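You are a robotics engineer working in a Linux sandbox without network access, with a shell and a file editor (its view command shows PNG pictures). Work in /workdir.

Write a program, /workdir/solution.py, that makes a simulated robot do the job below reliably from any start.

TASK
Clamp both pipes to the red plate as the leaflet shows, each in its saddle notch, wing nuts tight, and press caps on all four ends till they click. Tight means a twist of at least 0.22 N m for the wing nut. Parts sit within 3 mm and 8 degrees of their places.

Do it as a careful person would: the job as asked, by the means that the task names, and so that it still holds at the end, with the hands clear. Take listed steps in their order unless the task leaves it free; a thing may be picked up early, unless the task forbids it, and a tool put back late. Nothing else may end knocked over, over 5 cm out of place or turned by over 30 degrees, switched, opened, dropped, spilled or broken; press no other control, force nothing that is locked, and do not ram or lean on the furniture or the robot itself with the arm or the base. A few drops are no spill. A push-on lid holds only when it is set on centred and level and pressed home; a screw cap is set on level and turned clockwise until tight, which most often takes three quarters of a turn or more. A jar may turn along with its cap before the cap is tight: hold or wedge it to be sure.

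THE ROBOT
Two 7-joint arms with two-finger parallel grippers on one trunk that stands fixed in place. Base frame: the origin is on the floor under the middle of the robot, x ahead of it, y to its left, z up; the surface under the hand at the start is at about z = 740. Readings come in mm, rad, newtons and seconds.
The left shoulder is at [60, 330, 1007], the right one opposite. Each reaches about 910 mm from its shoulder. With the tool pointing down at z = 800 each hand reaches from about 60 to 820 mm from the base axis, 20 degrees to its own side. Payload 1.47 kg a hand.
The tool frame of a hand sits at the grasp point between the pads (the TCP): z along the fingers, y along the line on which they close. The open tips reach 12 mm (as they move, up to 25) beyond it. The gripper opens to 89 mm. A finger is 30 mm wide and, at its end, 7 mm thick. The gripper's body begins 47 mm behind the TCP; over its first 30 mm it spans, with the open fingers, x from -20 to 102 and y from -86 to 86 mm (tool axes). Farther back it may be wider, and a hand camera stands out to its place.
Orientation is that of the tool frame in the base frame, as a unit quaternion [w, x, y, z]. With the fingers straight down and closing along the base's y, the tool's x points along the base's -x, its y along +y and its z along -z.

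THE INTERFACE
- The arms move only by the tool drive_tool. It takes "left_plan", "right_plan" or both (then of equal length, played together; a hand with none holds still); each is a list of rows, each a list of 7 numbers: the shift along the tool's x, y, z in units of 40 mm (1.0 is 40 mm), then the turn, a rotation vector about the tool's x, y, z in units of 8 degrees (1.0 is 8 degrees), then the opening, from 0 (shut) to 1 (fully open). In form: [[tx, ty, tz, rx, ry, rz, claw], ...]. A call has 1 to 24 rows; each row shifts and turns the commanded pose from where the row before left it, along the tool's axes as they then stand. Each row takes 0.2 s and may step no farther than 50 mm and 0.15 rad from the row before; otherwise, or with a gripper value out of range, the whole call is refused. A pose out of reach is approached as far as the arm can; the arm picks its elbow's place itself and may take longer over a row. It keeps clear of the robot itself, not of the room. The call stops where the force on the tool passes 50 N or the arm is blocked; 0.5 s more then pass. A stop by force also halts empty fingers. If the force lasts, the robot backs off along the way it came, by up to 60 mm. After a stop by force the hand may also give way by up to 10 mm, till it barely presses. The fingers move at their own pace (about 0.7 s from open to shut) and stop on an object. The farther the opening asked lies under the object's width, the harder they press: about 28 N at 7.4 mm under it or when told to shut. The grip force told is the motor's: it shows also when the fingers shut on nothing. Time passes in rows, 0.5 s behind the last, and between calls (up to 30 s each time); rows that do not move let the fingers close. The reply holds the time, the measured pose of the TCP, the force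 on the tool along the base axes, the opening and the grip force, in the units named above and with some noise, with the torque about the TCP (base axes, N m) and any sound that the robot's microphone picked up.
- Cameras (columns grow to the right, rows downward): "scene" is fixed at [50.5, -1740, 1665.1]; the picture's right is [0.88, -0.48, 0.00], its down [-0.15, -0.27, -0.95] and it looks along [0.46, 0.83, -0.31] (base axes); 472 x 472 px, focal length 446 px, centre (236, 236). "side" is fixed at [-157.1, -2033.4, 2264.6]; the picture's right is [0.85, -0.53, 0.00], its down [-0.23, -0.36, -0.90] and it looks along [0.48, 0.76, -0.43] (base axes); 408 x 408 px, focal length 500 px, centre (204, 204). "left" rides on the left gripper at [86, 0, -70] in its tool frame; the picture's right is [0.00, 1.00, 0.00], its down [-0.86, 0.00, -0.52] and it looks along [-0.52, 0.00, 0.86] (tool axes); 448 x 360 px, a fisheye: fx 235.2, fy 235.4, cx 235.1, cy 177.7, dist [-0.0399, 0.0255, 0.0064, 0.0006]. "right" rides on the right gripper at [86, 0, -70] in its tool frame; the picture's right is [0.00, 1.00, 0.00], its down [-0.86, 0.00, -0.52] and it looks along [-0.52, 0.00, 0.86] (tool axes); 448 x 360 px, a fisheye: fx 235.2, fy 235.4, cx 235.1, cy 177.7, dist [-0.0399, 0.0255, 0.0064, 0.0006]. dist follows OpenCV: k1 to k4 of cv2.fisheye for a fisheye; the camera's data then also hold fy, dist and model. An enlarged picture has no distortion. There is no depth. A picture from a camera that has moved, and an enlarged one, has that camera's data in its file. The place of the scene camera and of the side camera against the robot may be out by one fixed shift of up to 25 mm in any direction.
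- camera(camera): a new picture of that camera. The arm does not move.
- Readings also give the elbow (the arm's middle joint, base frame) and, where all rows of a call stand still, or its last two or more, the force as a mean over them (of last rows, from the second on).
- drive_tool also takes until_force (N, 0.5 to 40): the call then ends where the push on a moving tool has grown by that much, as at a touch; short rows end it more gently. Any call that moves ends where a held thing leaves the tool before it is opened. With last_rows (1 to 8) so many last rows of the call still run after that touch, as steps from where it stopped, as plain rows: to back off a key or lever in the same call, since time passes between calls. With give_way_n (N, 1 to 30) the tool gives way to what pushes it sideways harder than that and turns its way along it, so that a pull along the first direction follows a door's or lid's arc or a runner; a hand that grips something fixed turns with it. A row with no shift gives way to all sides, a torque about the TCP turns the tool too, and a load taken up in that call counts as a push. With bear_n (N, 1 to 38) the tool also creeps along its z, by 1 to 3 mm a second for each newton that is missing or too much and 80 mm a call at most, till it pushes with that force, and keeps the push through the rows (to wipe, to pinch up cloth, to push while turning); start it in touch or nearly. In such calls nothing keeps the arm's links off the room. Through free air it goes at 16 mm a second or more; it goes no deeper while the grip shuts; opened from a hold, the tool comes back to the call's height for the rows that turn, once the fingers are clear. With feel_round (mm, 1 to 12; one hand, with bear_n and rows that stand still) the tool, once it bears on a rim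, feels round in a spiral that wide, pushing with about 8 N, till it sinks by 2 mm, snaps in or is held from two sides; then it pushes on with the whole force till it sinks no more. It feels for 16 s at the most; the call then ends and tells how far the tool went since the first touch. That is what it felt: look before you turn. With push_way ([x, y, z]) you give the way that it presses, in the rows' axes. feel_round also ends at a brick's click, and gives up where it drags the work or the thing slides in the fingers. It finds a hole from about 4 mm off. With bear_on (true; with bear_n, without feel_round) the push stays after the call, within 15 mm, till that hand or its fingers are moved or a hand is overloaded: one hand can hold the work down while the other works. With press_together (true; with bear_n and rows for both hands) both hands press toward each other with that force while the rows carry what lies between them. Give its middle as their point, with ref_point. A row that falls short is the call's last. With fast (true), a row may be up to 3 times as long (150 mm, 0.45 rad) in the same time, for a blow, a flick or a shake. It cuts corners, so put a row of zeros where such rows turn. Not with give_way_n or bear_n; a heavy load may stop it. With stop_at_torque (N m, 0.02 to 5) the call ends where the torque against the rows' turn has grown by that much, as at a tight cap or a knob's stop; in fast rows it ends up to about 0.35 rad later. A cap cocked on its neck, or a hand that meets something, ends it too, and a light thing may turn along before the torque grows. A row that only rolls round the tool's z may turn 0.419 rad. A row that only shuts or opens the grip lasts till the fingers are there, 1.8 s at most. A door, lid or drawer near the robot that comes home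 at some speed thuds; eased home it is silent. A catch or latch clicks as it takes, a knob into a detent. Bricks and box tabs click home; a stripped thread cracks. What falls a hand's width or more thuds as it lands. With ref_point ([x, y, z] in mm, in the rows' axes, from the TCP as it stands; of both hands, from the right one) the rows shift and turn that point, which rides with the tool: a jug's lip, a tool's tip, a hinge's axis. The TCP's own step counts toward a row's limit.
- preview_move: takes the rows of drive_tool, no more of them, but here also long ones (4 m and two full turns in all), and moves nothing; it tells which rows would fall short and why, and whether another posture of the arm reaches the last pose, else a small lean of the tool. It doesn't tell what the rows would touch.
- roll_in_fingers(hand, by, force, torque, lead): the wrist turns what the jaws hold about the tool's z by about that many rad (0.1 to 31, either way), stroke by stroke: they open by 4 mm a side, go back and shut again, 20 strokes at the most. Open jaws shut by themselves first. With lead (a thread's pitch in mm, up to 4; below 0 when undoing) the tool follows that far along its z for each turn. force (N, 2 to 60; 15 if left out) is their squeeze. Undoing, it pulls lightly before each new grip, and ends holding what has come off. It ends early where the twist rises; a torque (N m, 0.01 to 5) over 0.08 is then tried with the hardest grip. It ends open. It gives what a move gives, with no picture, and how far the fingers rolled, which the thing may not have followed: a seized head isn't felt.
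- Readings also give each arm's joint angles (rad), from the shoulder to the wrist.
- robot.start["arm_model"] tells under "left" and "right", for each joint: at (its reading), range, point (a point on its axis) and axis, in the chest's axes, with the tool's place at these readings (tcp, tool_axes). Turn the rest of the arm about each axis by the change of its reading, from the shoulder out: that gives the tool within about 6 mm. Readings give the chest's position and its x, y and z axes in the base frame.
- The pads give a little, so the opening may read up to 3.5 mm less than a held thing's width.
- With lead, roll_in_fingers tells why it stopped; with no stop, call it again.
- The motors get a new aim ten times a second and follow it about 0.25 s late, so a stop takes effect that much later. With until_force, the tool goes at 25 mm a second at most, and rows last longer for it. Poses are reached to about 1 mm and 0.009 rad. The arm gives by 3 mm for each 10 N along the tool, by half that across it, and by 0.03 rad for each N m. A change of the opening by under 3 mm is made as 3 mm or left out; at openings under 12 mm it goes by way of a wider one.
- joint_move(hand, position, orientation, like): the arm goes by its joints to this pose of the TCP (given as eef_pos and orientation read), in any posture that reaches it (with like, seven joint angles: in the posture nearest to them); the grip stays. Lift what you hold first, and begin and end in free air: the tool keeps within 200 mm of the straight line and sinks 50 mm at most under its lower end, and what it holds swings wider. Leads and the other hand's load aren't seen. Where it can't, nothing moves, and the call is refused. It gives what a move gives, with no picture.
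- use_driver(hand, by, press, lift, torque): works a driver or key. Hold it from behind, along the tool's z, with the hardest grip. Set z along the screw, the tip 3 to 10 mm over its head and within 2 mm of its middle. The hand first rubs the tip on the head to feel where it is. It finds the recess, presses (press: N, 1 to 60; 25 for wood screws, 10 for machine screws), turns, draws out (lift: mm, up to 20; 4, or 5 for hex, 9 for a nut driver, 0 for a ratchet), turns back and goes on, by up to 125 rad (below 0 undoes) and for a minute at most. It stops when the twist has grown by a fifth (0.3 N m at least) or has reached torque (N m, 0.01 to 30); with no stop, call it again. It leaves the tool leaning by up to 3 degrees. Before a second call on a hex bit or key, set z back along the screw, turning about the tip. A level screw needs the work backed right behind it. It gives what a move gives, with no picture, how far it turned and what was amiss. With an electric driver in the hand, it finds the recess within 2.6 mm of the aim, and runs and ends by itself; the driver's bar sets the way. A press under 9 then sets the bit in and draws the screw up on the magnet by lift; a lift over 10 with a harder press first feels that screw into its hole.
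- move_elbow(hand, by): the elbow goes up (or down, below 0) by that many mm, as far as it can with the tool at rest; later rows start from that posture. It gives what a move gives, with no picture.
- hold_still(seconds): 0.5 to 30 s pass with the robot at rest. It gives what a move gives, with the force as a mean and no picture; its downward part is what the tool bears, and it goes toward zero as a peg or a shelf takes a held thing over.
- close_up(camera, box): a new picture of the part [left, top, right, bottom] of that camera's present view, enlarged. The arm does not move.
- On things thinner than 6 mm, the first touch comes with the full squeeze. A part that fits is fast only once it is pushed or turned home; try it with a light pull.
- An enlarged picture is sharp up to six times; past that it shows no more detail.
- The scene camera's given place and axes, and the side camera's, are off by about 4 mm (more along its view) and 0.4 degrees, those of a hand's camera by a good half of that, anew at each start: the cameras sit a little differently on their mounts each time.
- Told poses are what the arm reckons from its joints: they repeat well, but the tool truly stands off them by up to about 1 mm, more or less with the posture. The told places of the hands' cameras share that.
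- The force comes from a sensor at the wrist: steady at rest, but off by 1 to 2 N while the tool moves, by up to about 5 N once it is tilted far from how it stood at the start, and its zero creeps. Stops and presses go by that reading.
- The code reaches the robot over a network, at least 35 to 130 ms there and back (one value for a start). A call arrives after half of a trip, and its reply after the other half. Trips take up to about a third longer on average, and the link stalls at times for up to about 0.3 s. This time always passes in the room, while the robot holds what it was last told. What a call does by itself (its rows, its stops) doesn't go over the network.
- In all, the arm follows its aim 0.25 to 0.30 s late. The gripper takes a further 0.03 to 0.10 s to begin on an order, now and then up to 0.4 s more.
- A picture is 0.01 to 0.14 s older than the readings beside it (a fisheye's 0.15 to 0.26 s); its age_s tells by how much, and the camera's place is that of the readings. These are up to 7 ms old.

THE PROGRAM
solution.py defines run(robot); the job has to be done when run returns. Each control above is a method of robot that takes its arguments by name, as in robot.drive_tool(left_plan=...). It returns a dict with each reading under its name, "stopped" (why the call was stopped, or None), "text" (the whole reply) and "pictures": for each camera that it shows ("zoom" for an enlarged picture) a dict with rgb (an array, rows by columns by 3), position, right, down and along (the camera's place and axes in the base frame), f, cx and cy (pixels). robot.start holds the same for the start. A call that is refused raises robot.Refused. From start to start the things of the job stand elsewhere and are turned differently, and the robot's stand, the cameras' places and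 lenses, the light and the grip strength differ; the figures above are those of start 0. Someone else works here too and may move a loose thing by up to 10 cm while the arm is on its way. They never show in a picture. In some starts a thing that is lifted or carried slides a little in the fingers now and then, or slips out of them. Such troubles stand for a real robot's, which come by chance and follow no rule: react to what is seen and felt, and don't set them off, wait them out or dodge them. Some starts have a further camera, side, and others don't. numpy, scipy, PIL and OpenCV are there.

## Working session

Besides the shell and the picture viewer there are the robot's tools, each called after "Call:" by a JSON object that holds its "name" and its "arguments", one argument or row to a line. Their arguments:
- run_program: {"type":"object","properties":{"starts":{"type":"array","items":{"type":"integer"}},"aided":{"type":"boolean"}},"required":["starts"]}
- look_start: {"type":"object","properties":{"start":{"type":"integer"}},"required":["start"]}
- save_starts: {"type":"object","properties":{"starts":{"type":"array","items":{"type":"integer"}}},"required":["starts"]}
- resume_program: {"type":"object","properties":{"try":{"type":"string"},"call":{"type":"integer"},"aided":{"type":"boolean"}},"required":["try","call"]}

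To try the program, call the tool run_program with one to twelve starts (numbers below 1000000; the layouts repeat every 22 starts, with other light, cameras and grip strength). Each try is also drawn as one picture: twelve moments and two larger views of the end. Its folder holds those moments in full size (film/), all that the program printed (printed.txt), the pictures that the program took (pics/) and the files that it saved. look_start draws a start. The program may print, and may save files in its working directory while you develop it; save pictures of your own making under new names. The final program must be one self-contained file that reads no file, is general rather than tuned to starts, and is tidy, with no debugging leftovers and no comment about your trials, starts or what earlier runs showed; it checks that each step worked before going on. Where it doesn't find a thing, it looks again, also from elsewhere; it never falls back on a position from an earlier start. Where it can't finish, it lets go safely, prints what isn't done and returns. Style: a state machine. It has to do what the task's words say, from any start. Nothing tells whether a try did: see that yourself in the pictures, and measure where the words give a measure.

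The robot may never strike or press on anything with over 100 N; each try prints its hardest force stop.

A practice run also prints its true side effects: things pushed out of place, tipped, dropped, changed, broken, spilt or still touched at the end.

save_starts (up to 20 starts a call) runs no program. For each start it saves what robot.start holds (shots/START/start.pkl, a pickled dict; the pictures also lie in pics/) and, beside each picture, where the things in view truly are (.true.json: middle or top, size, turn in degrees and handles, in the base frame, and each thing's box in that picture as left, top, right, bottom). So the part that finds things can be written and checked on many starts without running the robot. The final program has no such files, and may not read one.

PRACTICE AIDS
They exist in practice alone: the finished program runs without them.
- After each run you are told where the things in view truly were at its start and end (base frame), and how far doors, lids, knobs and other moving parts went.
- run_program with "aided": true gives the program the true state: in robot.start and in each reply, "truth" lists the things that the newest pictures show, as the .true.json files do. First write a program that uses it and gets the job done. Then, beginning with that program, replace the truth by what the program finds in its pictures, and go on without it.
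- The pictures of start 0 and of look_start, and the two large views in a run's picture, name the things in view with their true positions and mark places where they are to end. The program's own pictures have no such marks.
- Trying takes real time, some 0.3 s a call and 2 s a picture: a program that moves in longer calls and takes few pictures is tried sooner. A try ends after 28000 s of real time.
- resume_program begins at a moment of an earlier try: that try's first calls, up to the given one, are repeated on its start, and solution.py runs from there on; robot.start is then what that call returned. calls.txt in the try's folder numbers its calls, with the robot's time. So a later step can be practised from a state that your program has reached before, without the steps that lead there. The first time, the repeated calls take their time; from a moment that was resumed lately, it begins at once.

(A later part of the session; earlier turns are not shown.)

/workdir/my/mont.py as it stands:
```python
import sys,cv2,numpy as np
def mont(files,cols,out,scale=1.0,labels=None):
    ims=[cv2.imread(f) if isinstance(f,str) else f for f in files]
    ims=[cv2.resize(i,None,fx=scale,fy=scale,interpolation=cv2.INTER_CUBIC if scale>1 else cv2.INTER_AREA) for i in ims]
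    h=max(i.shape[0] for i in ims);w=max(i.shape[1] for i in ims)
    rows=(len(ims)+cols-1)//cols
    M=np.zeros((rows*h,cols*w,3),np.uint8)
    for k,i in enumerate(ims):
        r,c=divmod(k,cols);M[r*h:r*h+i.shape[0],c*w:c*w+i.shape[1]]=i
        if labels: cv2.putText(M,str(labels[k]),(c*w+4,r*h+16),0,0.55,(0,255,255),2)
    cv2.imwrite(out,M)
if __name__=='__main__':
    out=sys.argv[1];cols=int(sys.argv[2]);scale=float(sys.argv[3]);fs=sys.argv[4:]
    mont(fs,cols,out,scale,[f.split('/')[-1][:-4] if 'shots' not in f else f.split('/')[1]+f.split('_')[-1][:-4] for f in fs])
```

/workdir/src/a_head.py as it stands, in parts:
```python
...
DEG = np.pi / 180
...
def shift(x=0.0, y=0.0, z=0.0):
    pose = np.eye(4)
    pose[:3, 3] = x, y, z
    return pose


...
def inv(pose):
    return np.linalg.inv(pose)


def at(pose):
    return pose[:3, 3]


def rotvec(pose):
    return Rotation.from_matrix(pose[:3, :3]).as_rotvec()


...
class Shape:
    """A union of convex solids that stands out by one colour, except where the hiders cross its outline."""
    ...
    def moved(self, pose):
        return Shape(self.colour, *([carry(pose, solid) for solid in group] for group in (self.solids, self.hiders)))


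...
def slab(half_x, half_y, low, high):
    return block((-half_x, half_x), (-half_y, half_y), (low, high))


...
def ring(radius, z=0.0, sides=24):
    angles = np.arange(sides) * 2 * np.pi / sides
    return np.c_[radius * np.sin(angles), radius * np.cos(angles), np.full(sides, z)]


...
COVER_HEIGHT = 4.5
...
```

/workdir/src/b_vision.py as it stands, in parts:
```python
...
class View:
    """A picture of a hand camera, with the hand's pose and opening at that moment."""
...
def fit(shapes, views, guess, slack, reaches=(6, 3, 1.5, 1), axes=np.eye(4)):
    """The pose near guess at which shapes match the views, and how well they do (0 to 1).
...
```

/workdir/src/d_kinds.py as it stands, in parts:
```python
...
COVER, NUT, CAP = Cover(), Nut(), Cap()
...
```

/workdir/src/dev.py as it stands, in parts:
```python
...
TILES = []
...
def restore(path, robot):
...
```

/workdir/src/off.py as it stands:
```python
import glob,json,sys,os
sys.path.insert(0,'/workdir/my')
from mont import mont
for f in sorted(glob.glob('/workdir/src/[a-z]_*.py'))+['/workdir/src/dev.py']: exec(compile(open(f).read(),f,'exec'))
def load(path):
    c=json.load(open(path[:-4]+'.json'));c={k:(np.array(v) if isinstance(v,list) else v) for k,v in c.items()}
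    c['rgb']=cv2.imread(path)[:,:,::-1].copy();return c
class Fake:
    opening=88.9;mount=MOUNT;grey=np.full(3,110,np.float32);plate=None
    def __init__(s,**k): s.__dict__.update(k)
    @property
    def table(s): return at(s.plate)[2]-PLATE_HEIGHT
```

Call:
{"name": "run_program", "arguments": {
  "starts": [0,1,3,4]
}}

```text
start 0: the program ran to its end; ended at 531 s after 321 calls; force stops 0; side effects: cp nut1 is still touched; picture: runs/017_start0/film.png
truly, at the start (base frame, mm): 
truly, at the end (base frame, mm): clamp half middle [561.0, -85.0, 777.0], turned 90.0 degrees; clamp half middle [560.0, 85.0, 777.0], turned 90.0 degrees; short pipe middle [554.0, 0.0, 784.0], turned -90.0 degrees; long pipe middle [574.0, 0.0, 784.0], turned -91.0 degrees; clamp half middle [561.0, -85.0, 791.0], turned 89.0 degrees; clamp half middle [561.0, 85.0, 791.0], turned -90.0 degrees; cover plate middle [560.0, 85.0, 800.0], turned 90.0 degrees; cover plate middle [559.0, -85.0, 800.0], turned 90.0 degrees; wing nut middle [392.0, -24.0, 747.0], turned 158.0 degrees; wing nut middle [408.0, 47.0, 750.0], turned 99.0 degrees; pipe cap middle [419.0, -281.0, 758.0], turned -94.0 degrees; pipe cap middle [416.0, -324.0, 758.0], turned -94.0 degrees; pipe cap middle [413.0, -368.0, 758.0], turned -94.0 degrees; pipe cap middle [411.0, -412.0, 758.0], turned -94.0 degrees; parts board middle [418.0, -299.0, 748.0], turned -94.0 degrees
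3.9]
    check outer pipe d [-0.99  0.85  0.04] r [-0.    0.    0.02] 0.73
[203 t51] take upper saddle [440. 127. 741.] [('l', 11, 14, 1.0)] > slip_on [560.  86. 784.]
[208 t54] slip_on 
    held upper saddle d [-0.63 -0.01  0.27] r [-0.    0.3  -0.03] 1.00
    enter 0.00 [ 0.2 -0.4 -0.4]
    seat -3.00 [-3.2  2.   7.3]
    check upper saddle d [0.24 0.09 0.8 ] r [ 0.    0.   -0.04] 0.83
[223 t57] take upper saddle [427. 283. 741.] [('l', 0, 14, 0.0)] > slip_on [560. -84. 784.]
[228 t60] slip_on 
    held upper saddle d [ 0.43  0.01 -0.37] r [ 0.04  1.25 -0.06] 1.00
    enter 0.00 [-0.1 -0.2 -0.2]
    seat 1.55 [ 0.  -0.1  0.8]
    check upper saddle d [0.41 0.02 0.75] r [-0.    0.   -0.43] 0.82
[244 t63] take cover plate [ 425. -182.  756.] [('l', 0, 14, 1.0)] > slip_on [560.  86. 797.]
[249 t66] slip_on 
    held cover plate d [-2.34  0.   -0.14] r [ 0.06  6.84 -0.03] 0.92
    enter 7.06 [ 0.1 -0.4  0.3]
    t: 431.1
left_eef_pos: [561.4, 85.2, 816.6]
left_orientation: [0.002, 0.999, 0.002, -0.051]
left_contact_force: [-0.2, 0.0, 1.0]
left_mean force: [-0.64, 0.56, 5.52]
left_ft_torque: [0.05, -0.07, -0.03]
left_width: 67.9
left_grasp_force: 28.0
left_joint angles: [0.651, 0.546, -0.25, 1.744, 0.213, 0.967, 0.305]
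left_elbow: [222.8, 221.9, 1230.9]
right_eef_pos: [379.9, -429.9, 999.9]
right_orientati
    seat 2.49 [-0.7  0.   1. ]
    check cover plate d [-0.54 -0.05  0.79] r [-0.    0.    0.17] 0.95
[265 t69] take cover plate [ 422. -230.  756.] [('l', 0, 14, 2.2)] > slip_on [560. -84. 797.]
[270 t72] slip_on 
    held cover plate d [-2.12  0.    0.21] r [ 0.27  7.26 -0.23] 0.91
    enter 7.02 [-0.3  0.   0.4]
    t: 466.0
left_eef_pos: [561.7, -84.7, 817.2]
left_orientation: [0.004, 0.999, -0.001, -0.053]
left_contact_force: [0.2, 0.0, 0.5]
left_mean force: [-0.38, 0.84, 5.11]
left_ft_torque: [0.04, -0.06, -0.02]
left_width: 67.9
left_grasp_force: 28.0
left_joint angles: [0.726, 0.855, -0.093, 1.203, 0.155, 1.169, 0.593]
left_elbow: [254.1, 164.1, 1159.9]
right_eef_pos: [380.1, -430.0, 999.8]
right_orienta
    seat 2.73 [-0.4  0.1  0.6]
    check cover plate d [-0.73 -0.29  1.1 ] r [-0.    0.    0.05] 0.95
[287 t75] take wing nut [408.  48. 740.] [('l', 1, 14, 0.0)] > start_nut [560.  86. 816.]
take: the fingers met something beside the wing nut
[291 t78] recover 
[292 t78] survey 
[317 t79] take wing nut [408.  48. 740.] [('l', 1, 14, 0.0)] > start_nut [560.  86. 816.]
take: the fingers met something beside the wing nut
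STOP 321 recover steps left 6

start 1: the program ran to its end; ended at 533 s after 317 calls; force stops 0; side effects: cp cover1 is still touched; picture: runs/017_start1/film.png
truly, at the start (base frame, mm): 
truly, at the end (base frame, mm): clamp half middle [510.0, -135.0, 777.0], turned -90.0 degrees; clamp half middle [511.0, 36.0, 777.0], turned 90.0 degrees; short pipe middle [504.0, -49.0, 784.0], turned -90.0 degrees; long pipe middle [524.0, -49.0, 784.0], turned -90.0 degrees; clamp half middle [510.0, -134.0, 791.0], turned -90.0 degrees; clamp half middle [511.0, 36.0, 791.0], turned 90.0 degrees; cover plate middle [510.0, 36.0, 800.0], turned 90.0 degrees; cover plate middle [510.0, 35.0, 807.0], turned 90.0 degrees; wing nut middle [344.0, -126.0, 747.0], turned 68.0 degrees; wing nut middle [398.0, -40.0, 750.0], turned 88.0 degrees; pipe cap middle [499.0, -366.0, 758.0], turned -67.0 degrees; pipe cap middle [516.0, -406.0, 758.0], turned -67.0 degrees; pipe cap middle [534.0, -447.0, 758.0], turned -67.0 degrees; pipe cap middle [551.0, -487.0, 758.0], turned -67.0 degrees; leaflet middle [786.0, 50.0, 873.0], turned -90.0 degrees; parts board middle [506.0, -382.0, 748.0], turned -67.0 degrees
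 inner pipe d [-0.97  1.01  0.38] r [-0.  -0.  -0.3] 0.99
[155 t39] take outer pipe [463. 284. 751.] [('l', 0, 14, 0.0), ('r', 9, 14, 6.1)] > lay_pipe [439. -50. 784.]
[166 t42] lay_pipe 
    held outer pipe d [ 0. -0.  0.] r [ 0.  0. -0.] 0.00
    seat -0.9 F [-1.36  0.33 -0.34] T [0.11, -0.21, 0.02] w 16.0 g 27.8 p [549.   54.9 801. ]
    check outer pipe d [-0.9   0.42 -0.14] r [-0.    0.   -0.08] 0.67
[189 t45] take upper saddle [459.  99. 741.] [('l', 0, 14, 0.4)] > slip_on [509.  35. 784.]
[194 t48] slip_on 
    held upper saddle d [-0.34 -0.05  0.31] r [0.01 1.22 0.03] 1.00
    enter 0.00 [ 0.1  0.1 -0.6]
    seat 0.76 [-0.1 -0.2  0.4]
    check upper saddle d [ 0.49 -0.21  0.49] r [0.   0.   0.16] 0.86
[211 t51] take upper saddle [361. 218. 739.] [('r', 3, 14, 0.9)] > slip_on [ 511. -134.  783.]
[216 t54] slip_on 
    held upper saddle d [0.34 0.06 0.13] r [-0.08  1.32  0.03] 1.00
    enter 0.00 [ 0.2 -0.7  0.2]
    seat 2.15 [-0.8 -0.9  1.1]
    check upper saddle d [0.59 0.44 0.38] r [-0.    0.    0.08] 0.91
[231 t57] take cover plate [ 461. -276.  755.] [('r', 0, 14, 0.0)] > set_down [361.  38. 741.]
[236 t60] set_down 
    held cover plate d [-1.95  0.    0.24] r [ 0.21  6.79 -0.16] 0.97
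    left 0.27
[249 t62] take cover plate [360.  38. 740.] [('l', 4, 14, 0.0)] > slip_on [509.  35. 798.]
[254 t65] slip_on 
    held cover plate d [-1.4   0.    1.04] r [ 0.04  7.42 -0.05] 0.91
    enter 5.69 [-1.1 -0.5  0.1]
    t: 440.2
left_eef_pos: [513.5, 35.5, 815.9]
left_orientation: [0.0, 0.998, -0.001, -0.056]
left_contact_force: [-5.8, -6.7, 8.9]
left_mean force: [0.0, -0.98, 6.22]
left_ft_torque: [0.08, -0.05, 0.04]
left_width: 68.0
left_grasp_force: 27.7
left_joint angles: [0.171, 0.527, 0.438, 1.822, -0.192, 0.939, 0.684]
left_elbow: [241.9, 276.1, 1236.1]
right_eef_pos: [379.7, -430.3, 1000.0]
right_orientati
    seat -3.00 [-8.4 -5.1 14.8]
slip_on: the left arm fell short by 10 mm and 1 degrees
[264 t66] recover 
[265 t66] survey 
[288 t67] take cover plate [ 480. -320.  755.] [('r', 0, 14, 0.0)] > set_down [361.  38. 741.]
[293 t70] set_down 
    held cover plate d [-1.89  0.    0.24] r [ 0.14  6.58 -0.08] 0.96
    left 0.24
[306 t72] take cover plate [360.  38. 740.] [('l', 4, 14, 0.0)] > slip_on [509.  35. 798.]
[311 t75] slip_on 
    held cover plate d [-1.35  0.    1.09] r [-0.    7.37 -0.01] 0.91
    enter -0.06 [-2.2  0.6 -1.1]
    seat 7.84 [-2.3 -1.  -0.5]
slip_on: the cover plate sticks 8 mm above its seat
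STOP 317 recover steps left 8

start 3: the program ran to its end; ended at 503 s after 313 calls; force stops 0; side effects: cp nut0 is still touched; picture: runs/017_start3/film.png
truly, at the start (base frame, mm): 
truly, at the end (base frame, mm): clamp half middle [511.0, -85.0, 777.0], turned 90.0 degrees; clamp half middle [509.0, 85.0, 777.0], turned -90.0 degrees; short pipe middle [504.0, 0.0, 784.0], turned -91.0 degrees; long pipe middle [524.0, 0.0, 784.0], turned -89.0 degrees; clamp half middle [511.0, -85.0, 791.0], turned 90.0 degrees; clamp half middle [510.0, 85.0, 791.0], turned 90.0 degrees; cover plate middle [510.0, 85.0, 800.0], turned -90.0 degrees; cover plate middle [510.0, -84.0, 800.0], turned 90.0 degrees; wing nut middle [398.0, -9.0, 750.0], turned 90.0 degrees; wing nut middle [314.0, 32.0, 747.0], turned -83.0 degrees; pipe cap middle [409.0, -324.0, 758.0], turned -73.0 degrees; pipe cap middle [422.0, -366.0, 758.0], turned -73.0 degrees; pipe cap middle [435.0, -408.0, 758.0], turned -73.0 degrees; pipe cap middle [448.0, -450.0, 758.0], turned -73.0 degrees; parts board middle [414.0, -341.0, 748.0], turned -73.0 degrees
  807.3]
    check outer pipe d [-1.22 -0.76  0.38] r [-0.   -0.    0.68] 0.69
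[189 t45] take upper saddle [383. 216. 741.] [('l', 0, 14, 0.0)] > slip_on [509.  86. 784.]
[194 t48] slip_on 
    held upper saddle d [-0.36 -0.04  1.55] r [-0.06  1.    0.1 ] 1.00
    enter 0.00 [0.2 0.2 0.1]
    seat -3.00 [-2.1  1.5  7.5]
    check upper saddle d [ 0.35 -0.33  0.85] r [0.   0.   0.19] 0.86
[209 t51] take upper saddle [388. 271. 742.] [('l', 0, 14, 0.0)] > slip_on [509. -84. 784.]
[215 t54] slip_on 
    held upper saddle d [ 0.56  0.01 -0.81] r [-0.01  0.9  -0.01] 1.00
    enter 0.00 [ 0.4 -0.2 -0.2]
    seat 1.22 [-0.2  0.2  0.5]
    check upper saddle d [ 0.08 -0.28  0.96] r [-0.   -0.   -0.15] 0.83
[234 t57] take cover plate [ 379. -229.  755.] [('r', 4, 14, 0.0)] > slip_on [509.  86. 796.]
[239 t60] slip_on 
    held cover plate d [-1.89  0.    0.4 ] r [ 0.01  6.67 -0.03] 0.92
    enter 6.68 [ 0.3 -0.6 -0.2]
    t: 399.2
left_eef_pos: [380.2, 429.9, 1000.2]
left_orientation: [-0.001, 1.0, 0.001, 0.0]
left_contact_force: [0.5, 0.1, -0.3]
left_mean force: [0.4, 0.05, -0.33]
left_ft_torque: [-0.01, 0.07, 0.01]
left_width: 88.7
left_grasp_force: 0.0
left_joint angles: [-0.112, -0.489, -0.159, 2.4, -0.082, 1.225, -0.225]
left_elbow: [-32.0, 328.0, 1289.8]
right_eef_pos: [511.5, 85.2, 816.2]
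right_orientation: 
    seat 2.92 [-0.1 -0.7  0.8]
    check cover plate d [ 0.38 -0.59  0.71] r [ 0.   -0.   -0.24] 0.84
[256 t63] take cover plate [ 393. -275.  755.] [('r', 0, 14, 0.0)] > slip_on [509. -84. 796.]
[261 t66] slip_on 
    held cover plate d [-2.06  0.    0.18] r [ 0.09  6.53 -0.07] 0.90
    enter 7.41 [ 0.6 -0.3 -0.1]
    t: 433.1
left_eef_pos: [380.2, 429.9, 1000.2]
left_orientation: [-0.001, 1.0, 0.001, 0.0]
left_contact_force: [0.2, -0.3, -0.5]
left_mean force: [0.33, -0.24, -0.55]
left_ft_torque: [0.06, 0.03, 0.01]
left_width: 88.7
left_grasp_force: 0.0
left_joint angles: [-0.112, -0.489, -0.159, 2.4, -0.082, 1.225, -0.225]
left_elbow: [-32.0, 328.0, 1289.8]
right_eef_pos: [510.5, -83.9, 815.9]
right_orientatio
    seat 2.63 [ 0.6 -1.   0.6]
    check cover plate d [0.16 0.27 0.75] r [-0.   -0.   -0.17] 0.87
[279 t69] take wing nut [397.  -8. 740.] [('l', 1, 14, 0.0)] > start_nut [509.  86. 816.]
take: the fingers met something beside the wing nut
[283 t72] recover 
[284 t72] survey 
[309 t73] take wing nut [397.  -9. 740.] [('l', 1, 14, 0.0)] > start_nut [509.  86. 816.]
take: the fingers met something beside the wing nut
STOP 313 recover steps left 6

start 4: the program ran to its end; ended at 588 s after 361 calls; force stops 0; side effects: cp nut1 is still touched; picture: runs/017_start4/film.png
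truly, at the start (base frame, mm): 
truly, at the end (base frame, mm): clamp half middle [610.0, -135.0, 777.0], turned -91.0 degrees; clamp half middle [610.0, 35.0, 777.0], turned -90.0 degrees; short pipe middle [604.0, -50.0, 784.0], turned -90.0 degrees; long pipe middle [624.0, -50.0, 784.0], turned -91.0 degrees; clamp half middle [610.0, -135.0, 791.0], turned -90.0 degrees; clamp half middle [611.0, 35.0, 791.0], turned 90.0 degrees; cover plate middle [610.0, 35.0, 800.0], turned -90.0 degrees; cover plate middle [610.0, -135.0, 800.0], turned -90.0 degrees; wing nut middle [437.0, -21.0, 750.0], turned 93.0 degrees; wing nut middle [437.0, 57.0, 750.0], turned 100.0 degrees; pipe cap middle [506.0, -320.0, 758.0], turned -94.0 degrees; pipe cap middle [504.0, -364.0, 758.0], turned -94.0 degrees; pipe cap middle [501.0, -408.0, 758.0], turned -94.0 degrees; pipe cap middle [498.0, -452.0, 758.0], turned -94.0 degrees; parts board middle [506.0, -338.0, 748.0], turned -94.0 degrees
0.03  0.11] r [-0.1   0.94  0.14] 1.00
    enter 0.00 [-0.5 -0.2 -0.1]
    seat -3.00 [-0.3 -1.5  4.9]
    check upper saddle d [ 0.98 -1.04  0.08] r [-0.    0.   -0.03] 1.00
[245 t62] take upper saddle [464. 210. 740.] [('r', 3, 14, 2.4)] > slip_on [ 609. -135.  783.]
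[250 t65] slip_on 
    held upper saddle d [1.03 0.02 0.02] r [ 0.07  1.44 -0.11] 1.00
    enter 0.00 [-0.1  0.1 -0.2]
    seat 2.08 [-0.2  0.   0.8]
    check upper saddle d [-0.04 -0.45  0.73] r [-0.    0.   -0.23] 0.84
[265 t68] take cover plate [ 512. -223.  755.] [('r', 4, 14, 0.0)] > slip_on [609.  35. 796.]
[270 t71] slip_on 
    held cover plate d [-1.67 -0.    0.62] r [-0.04  6.99  0.07] 0.94
    enter 6.87 [-1.   0.5 -0.3]
    t: 453.8
left_eef_pos: [380.1, 429.9, 1000.1]
left_orientation: [-0.001, 1.0, -0.002, -0.002]
left_contact_force: [-0.3, -0.2, -0.3]
left_mean force: [-0.38, 0.08, -0.04]
left_ft_torque: [0.05, -0.06, 0.02]
left_width: 88.9
left_grasp_force: 0.0
left_joint angles: [-0.105, -0.485, -0.166, 2.396, -0.086, 1.229, -0.227]
left_elbow: [-30.9, 329.1, 1290.0]
right_eef_pos: [610.7, 35.1, 816.9]
right_ori
    seat 2.69 [0.3 0.1 0.6]
    check cover plate d [-0.09 -0.43  0.86] r [-0.    0.   -0.18] 0.91
[286 t74] take cover plate [ 510. -271.  755.] [('r', 4, 14, 0.0)] > slip_on [ 609. -135.  796.]
[291 t77] slip_on 
    held cover plate d [-1.84 -0.    0.51] r [-0.14  7.33  0.1 ] 0.97
    enter 7.13 [-0.9  0.4  0.1]
    t: 484.4
left_eef_pos: [380.1, 430.0, 1000.1]
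left_orientation: [-0.001, 1.0, -0.002, -0.002]
left_contact_force: [-0.1, 0.1, -0.1]
left_mean force: [-0.24, 0.05, -0.08]
left_ft_torque: [0.0, -0.03, 0.02]
left_width: 88.9
left_grasp_force: 0.2
left_joint angles: [-0.105, -0.485, -0.166, 2.396, -0.086, 1.229, -0.227]
left_elbow: [-30.9, 329.1, 1290.0]
right_eef_pos: [612.0, -134.9, 816.6]
right_ori
    seat 2.66 [-0.6 -0.2  0.7]
    check cover plate d [ 0.33 -0.28  0.98] r [-0.    0.   -0.18] 0.91
    variants 0.99 0.65
[309 t81] take wing nut [442.   8. 749.] [('l', 6, 14, 0.0)] > set_down [438. -21. 745.]
[314 t84] set_down 
    held wing nut d [-1.01 -0.01  0.31] r [ 0.14  1.31 -0.17] 1.00
    left 0.00
[328 t86] take wing nut [437.  57. 740.] [('l', 1, 14, 0.0)] > start_nut [610.  35. 816.]
take: the fingers met something beside the wing nut
[332 t89] recover 
[333 t89] survey 
[357 t90] take wing nut [437.  57. 740.] [('l', 1, 14, 0.0)] > start_nut [610.  35. 816.]
take: the fingers met something beside the wing nut
STOP 361 recover steps left 6
```

View /workdir/runs/017_start0/tiles03.png

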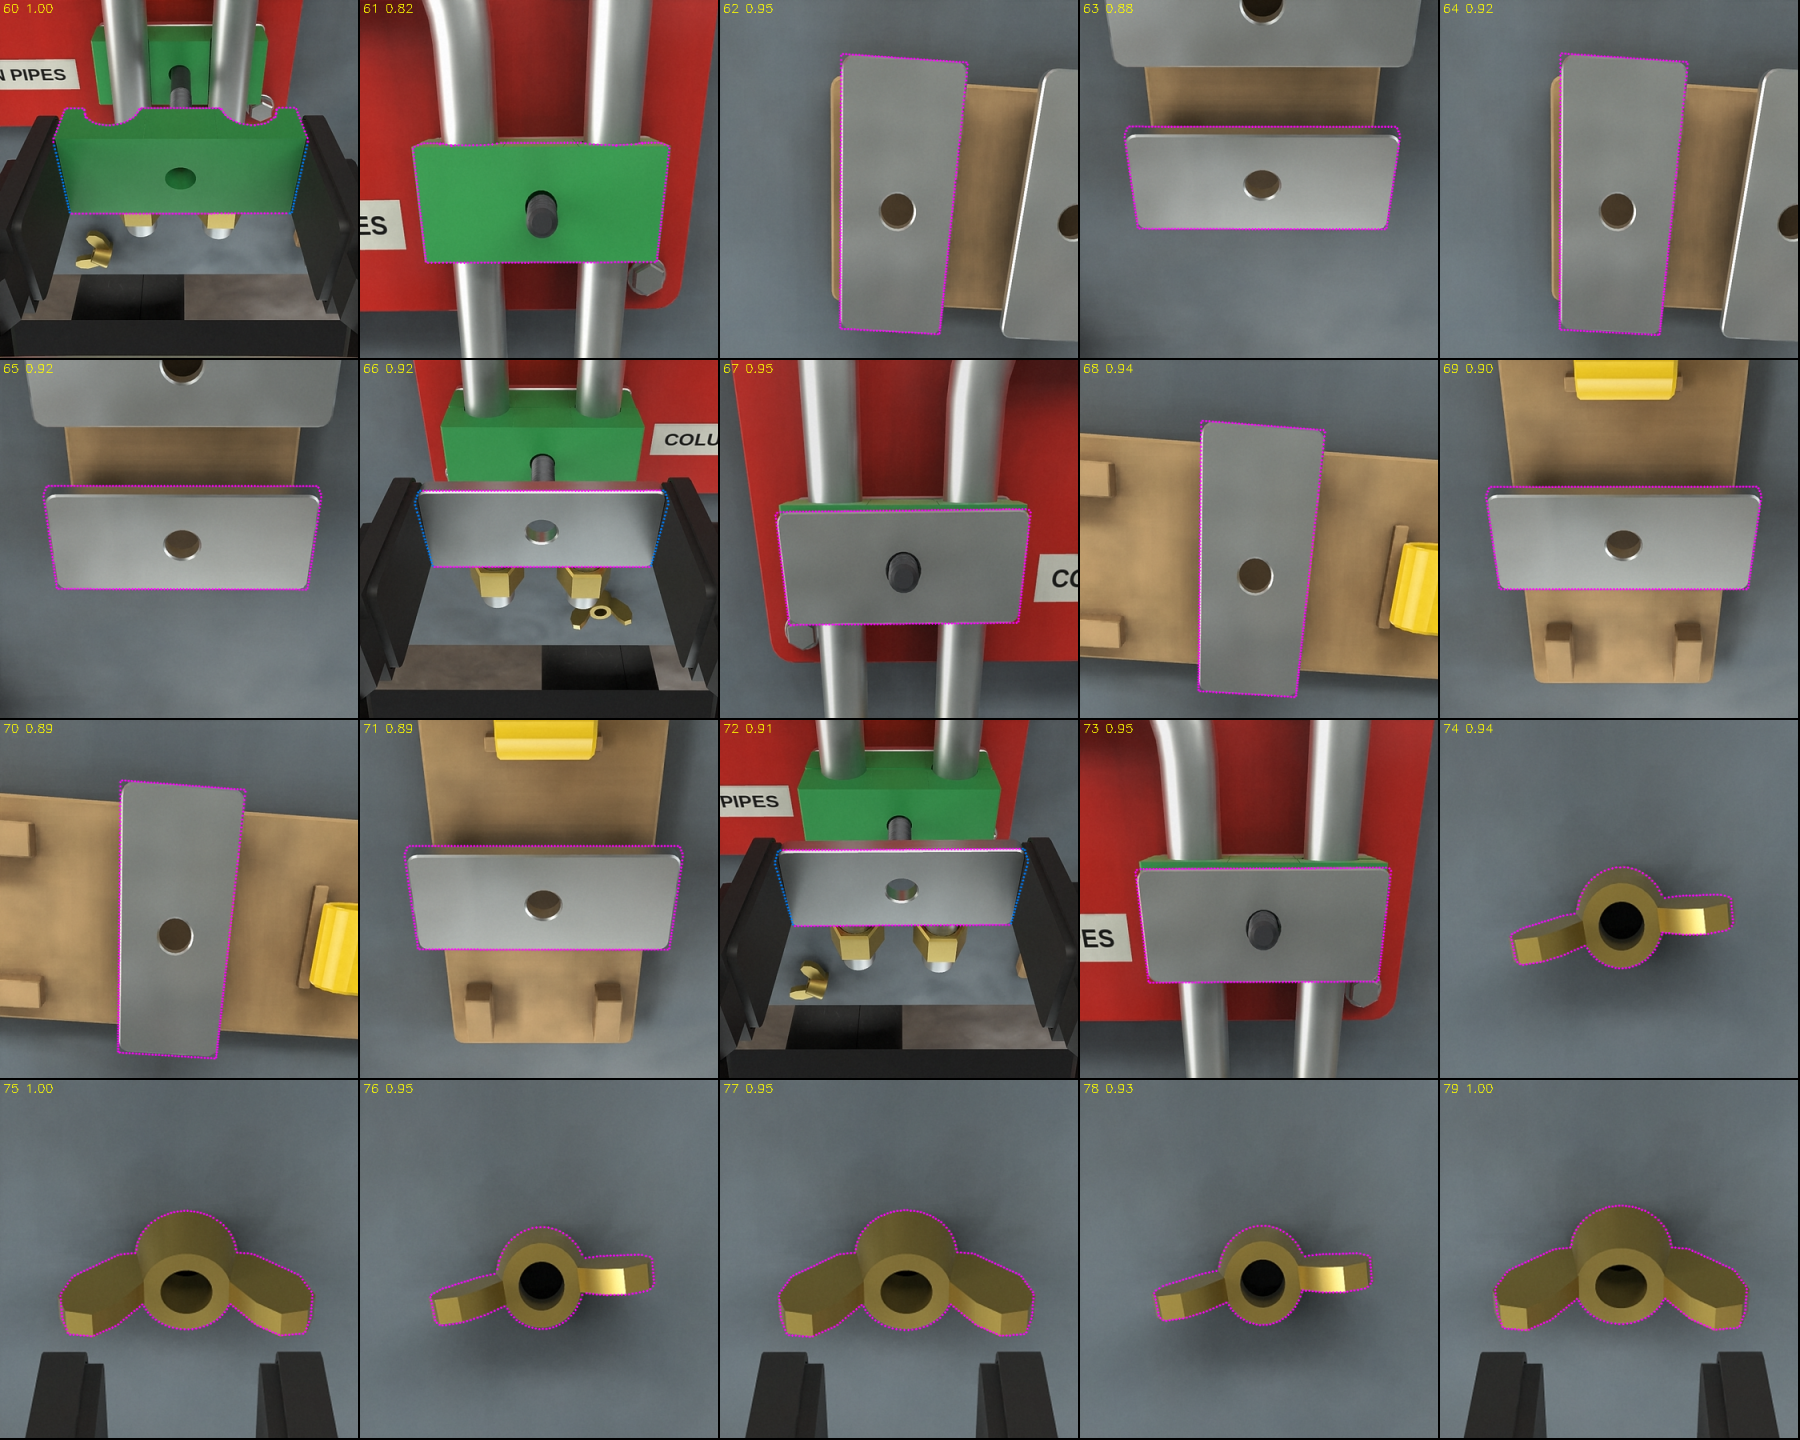

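```bash
cd /workdir; for s in 0 1 3 4; do grep -A4 "lay_pipe $" runs/017_start$s/printed.txt | grep -v "^\[" | grep -v '^--'| cut -c1-150; done; grep -A45 "enter 7.06" runs/017_start0/printed.txt | head -5
```

```text
    held inner pipe d [-0.14  0.01  0.47] r [-0.12  0.08 -0.24] 0.75
    seat 1.0 F [-0.6  -0.02 -1.16] T [0.09, -0.02, -0.05] w 16.1 g 28.0 p [524.2  66.7 802.9]
    check inner pipe d [-0.71  1.5   0.31] r [ 0.   -0.   -0.38] 0.99
    held outer pipe d [-0.03 -0.07  0.02] r [-0.58 -0.41 -0.34] 0.74
    seat 1.9 F [-1.74  1.83 -1.22] T [0.07, -0.4, 0.24] w 16.1 g 28.1 p [520.9 105.2 803.9]
    check outer pipe d [-0.99  0.85  0.04] r [-0.    0.    0.02] 0.73
    held inner pipe d [-0.29 -0.01  0.75] r [ 0.34 -0.39 -0.14] 0.70
    seat 1.3 F [ 0.11 -0.57 -1.63] T [0.22, 0.05, 0.02] w 16.0 g 28.0 p [475.7  15.8 802.9]
    check inner pipe d [-0.97  1.01  0.38] r [-0.  -0.  -0.3] 0.99
    held outer pipe d [ 0. -0.  0.] r [ 0.  0. -0.] 0.00
    seat -0.9 F [-1.36  0.33 -0.34] T [0.11, -0.21, 0.02] w 16.0 g 27.8 p [549.   54.9 801. ]
    check outer pipe d [-0.9   0.42 -0.14] r [-0.    0.   -0.08] 0.67
    held inner pipe d [-0.46  0.01  0.38] r [ 0.33 -0.05 -0.51] 0.79
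    seat 0.9 F [-2.57  0.04 -0.07] T [0.03, 0.21, -0.01] w 16.0 g 28.2 p [474.5  66.5 801.4]
    check inner pipe d [-0.48  1.56  0.92] r [ 0.   -0.   -0.85] 1.00
    held outer pipe d [-0. -0.  0.] r [-0. -0. -0.] 0.00
    seat 5.7 F [-1.4  -0.37 -2.26] T [0.05, 0.07, 0.09] w 16.0 g 28.3 p [548.8 106.  807.3]
    check outer pipe d [-1.22 -0.76  0.38] r [-0.   -0.    0.68] 0.69
    held inner pipe d [-0.02 -0.15 -0.17] r [ 0.27 -0.74 -0.06] 0.64
    seat 1.4 F [-0.35 -0.04 -1.35] T [0.06, -0.09, -0.03] w 16.1 g 24.4 p [574.8  15.6 801.9]
    check inner pipe d [-0.49 -0.15  0.7 ] r [ 0.   -0.   -0.19] 1.00
    held outer pipe d [-1.77 -0.2  -0.74] r [-0.4   0.79 -0.61] 0.59
    seat -0.0 F [-4.77 -1.34 -0.52] T [0.08, -0.09, -0.13] w 16.1 g 24.6 p [571.8  54.7 801.1]
    check outer pipe d [-1.27 -0.28 -0.32] r [-0.    0.   -0.73] 0.56
    enter 7.06 [ 0.1 -0.4  0.3]
    t: 431.1
left_eef_pos: [561.4, 85.2, 816.6]
left_orientation: [0.002, 0.999, 0.002, -0.051]
left_contact_force: [-0.2, 0.0, 1.0]
```

```bash
cd /workdir/src; cat > t3.py <<'E'
exec(open('off.py').read())
data=[]
for r in ('017_start0','017_start1','017_start3','017_start4'):
    calls=open(f'/workdir/runs/{r}/calls.txt').read().split('\n')
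    z=sorted(glob.glob(f'/workdir/runs/{r}/pics/*_zoom.png'))
    for f in sorted(glob.glob(f'/workdir/runs/{r}/job*.pkl')):
        job,state=restore(f,None)
        if state in('slip_on','set_down') and job.part.kind is COVER:
            p=job.part; n=int(f[-8:-4]); k=sum(1 for l in calls[:n] if 'close_up' in l); arm=job.arm
            v2=View(load(z[k-1]),arm); v2.opening=arm.opening+14
            data.append((job,p,p.view,v2,View(load(z[k]),arm),arm))
for hx,hy,r in ((15,34.3,4.75),(14.6,33.9,4.75),(14.6,33.9,5.1),(14.3,33.6,5.1)):
  marks=[Shape('any',[slab(hx,hy,COVER_HEIGHT,COVER_HEIGHT)]),Shape('any',[ring(r,COVER_HEIGHT)])]
  print(hx,hy,r)
  for job,p,v,v2,v3,arm in data:
    pose,s=fit(marks,[v,v2],p.pose,(3,3,2,1e-6,1e-6,.1),(3,1.5,1))
    held=job.held@inv(p.pose)@pose
    pads=shift(z=18)
    mv,s3=fit([m.moved(inv(pads)@held) for m in marks],[v3],v3.tool@pads,(4,.3,4,.005,.1,.005),(4,2,1,1),v3.tool)
    d=inv(v3.tool@pads)@mv
    print('  ',at(pose)-at(p.pose),f'{s:.2f} z {at(pose)[2]-arm.table:.1f} hand',at(d),rotvec(d)/DEG,f'{s3:.2f}')
mont(TILES[27:36]+TILES[45:48],6,'/workdir/my/a.png',.7)
E
python3 t3.py
```

```text
15 34.3 4.75
   [ 0.   -0.03 -0.08] 0.88 z 15.8 hand [-0.95  0.03  0.18] [ 0.08 -1.14 -0.06] 0.92
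   [ 0.01 -0.02 -0.08] 0.88 z 16.5 hand [-1.55 -0.02  1.34] [ 0.29 -1.22 -0.25] 0.93
   [-0.   -0.03 -0.15] 0.88 z 16.2 hand [-1.12 -0.04  1.08] [ 0.19 -1.48 -0.15] 0.96
   [0.14 0.46 0.14] 0.84 z 0.4 hand [-0.79  0.23  2.24] [ 0.05 -0.97 -0.01] 0.94
   [ 0.01 -0.06 -0.13] 0.90 z 15.8 hand [-1.01 -0.03  1.  ] [ 0.15 -1.63 -0.12] 0.97
   [0.16 0.3  0.09] 0.92 z 0.2 hand [-0.99  0.23  2.45] [ 0.03 -1.06 -0.01] 0.93
   [ 0.02  0.04 -0.12] 0.89 z 16.6 hand [-0.69 -0.06  0.87] [ 0.   -1.23 -0.02] 0.95
   [ 0.   -0.05 -0.14] 0.96 z 16.0 hand [-1.15  0.    0.86] [ 0.11 -1.56 -0.1 ] 0.90
   [ 0.01  0.04 -0.03] 0.78 z 16.2 hand [ 1.72 -0.03 -0.89] [-0.06  0.32  0.1 ] 0.93
   [-0.01  0.02 -0.02] 0.76 z 16.0 hand [ 1.65 -0.03 -1.07] [-0.12  0.72  0.13] 0.94
14.6 33.9 4.75
   [ 0.15 -0.2   0.67] 0.89 z 16.5 hand [-0.87  0.12  0.59] [ 0.12 -2.51 -0.09] 0.93
   [ 0.22 -0.14  0.55] 0.93 z 17.1 hand [-1.01  0.11  1.25] [ 0.34 -2.37 -0.31] 0.92
   [ 0.34 -0.32  0.71] 0.73 z 17.1 hand [-0.87  0.08  1.2 ] [ 0.25 -2.62 -0.22] 0.98
   [0.57 0.24 0.47] 0.80 z 0.8 hand [-0.92  0.07  2.17] [ 0.04 -2.36 -0.03] 0.93
   [ 0.34 -0.42  0.84] 0.73 z 16.7 hand [-0.89  0.06  1.27] [ 0.17 -2.8  -0.14] 0.97
   [0.6  0.23 0.43] 0.81 z 0.6 hand [-1.    0.2   2.25] [ 0.   -2.36  0.02] 0.93
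   [0.2  0.38 0.47] 0.84 z 17.1 hand [-0.7  -0.24  1.1 ] [-0.06 -2.64  0.03] 0.94
   [ 0.27 -0.38  0.91] 0.64 z 17.1 hand [-1.02  0.09  1.29] [ 0.14 -2.76 -0.12] 0.92
   [0.18 0.05 0.58] 0.91 z 16.8 hand [-0.72 -0.14  1.91] [-0.12 -2.76  0.18] 0.96
   [0.13 0.08 0.67] 0.94 z 16.7 hand [-0.84 -0.09  1.82] [-0.16 -2.35  0.18] 0.97
14.6 33.9 5.1
   [ 0.16 -0.2   0.69] 0.82 z 16.5 hand [-2.01  0.01  1.69] [ 0.1  -3.26 -0.09] 0.89
   [ 0.24 -0.14  0.57] 0.88 z 17.1 hand [-2.37 -0.05  2.56] [ 0.33 -3.24 -0.33] 0.87
   [ 0.36 -0.31  0.75] 0.68 z 17.1 hand [-2.45 -0.06  2.69] [ 0.24 -3.65 -0.24] 0.90
   [0.57 0.24 0.43] 0.76 z 0.7 hand [-2.07 -0.08  3.22] [ 0.02 -3.11 -0.07] 0.83
   [ 0.4  -0.4   0.89] 0.65 z 16.8 hand [-2.43 -0.05  2.74] [ 0.18 -3.81 -0.14] 0.90
   [0.61 0.23 0.41] 0.77 z 0.6 hand [-1.82  0.    3.01] [-0.01 -2.96  0.  ] 0.84
   [0.2  0.39 0.51] 0.79 z 17.2 hand [-2.39 -0.21  2.72] [-0.06 -3.89  0.03] 0.91
   [ 0.27 -0.39  0.94] 0.61 z 17.1 hand [-2.26 -0.05  2.46] [ 0.12 -3.67 -0.12] 0.83
   [0.18 0.04 0.57] 0.87 z 16.8 hand [-0.99 -0.16  2.16] [-0.08 -2.91  0.17] 0.93
   [0.13 0.08 0.68] 0.89 z 16.7 hand [-0.72 -0.09  1.72] [-0.17 -2.29  0.18] 0.93
14.3 33.6 5.1
   [ 0.09 -0.51  1.35] 0.66 z 17.2 hand [-2.03 -0.04  1.92] [ 0.05 -4.26 -0.02] 0.87
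   [ 0.18 -0.46  1.24] 0.67 z 17.8 hand [-2.28 -0.08  2.69] [ 0.26 -4.19 -0.28] 0.85
   [ 0.58 -0.53  1.53] 0.54 z 17.9 hand [ 0.39 -0.07  0.46] [ 0.21 -2.69 -0.18] 0.90
   [0.93 0.21 1.78] 0.61 z 2.1 hand [-0.29 -0.15  2.37] [ 0.03 -2.82 -0.  ] 0.82
   [ 0.38 -0.67  1.57] 0.54 z 17.5 hand [-2.59 -0.14  3.16] [ 0.14 -5.01 -0.12] 0.90
   [0.96 0.19 1.77] 0.61 z 1.9 hand [-1.53 -0.04  3.55] [-0.01 -3.69 -0.  ] 0.84
   [0.21 0.62 1.31] 0.58 z 18.0 hand [-1.56 -0.17  2.37] [-0.05 -4.35  0.01] 0.85
   [ 0.29 -0.63  1.63] 0.57 z 17.8 hand [-2.16 -0.09  2.67] [ 0.08 -4.67 -0.09] 0.82
   [0.07 0.03 0.77] 0.74 z 17.0 hand [-0.62 -0.09  1.95] [-0.06 -3.92  0.12] 0.89
   [0.19 0.62 1.46] 0.73 z 17.5 hand [-0.83 -0.11  1.95] [-0.13 -3.18  0.12] 0.90
```

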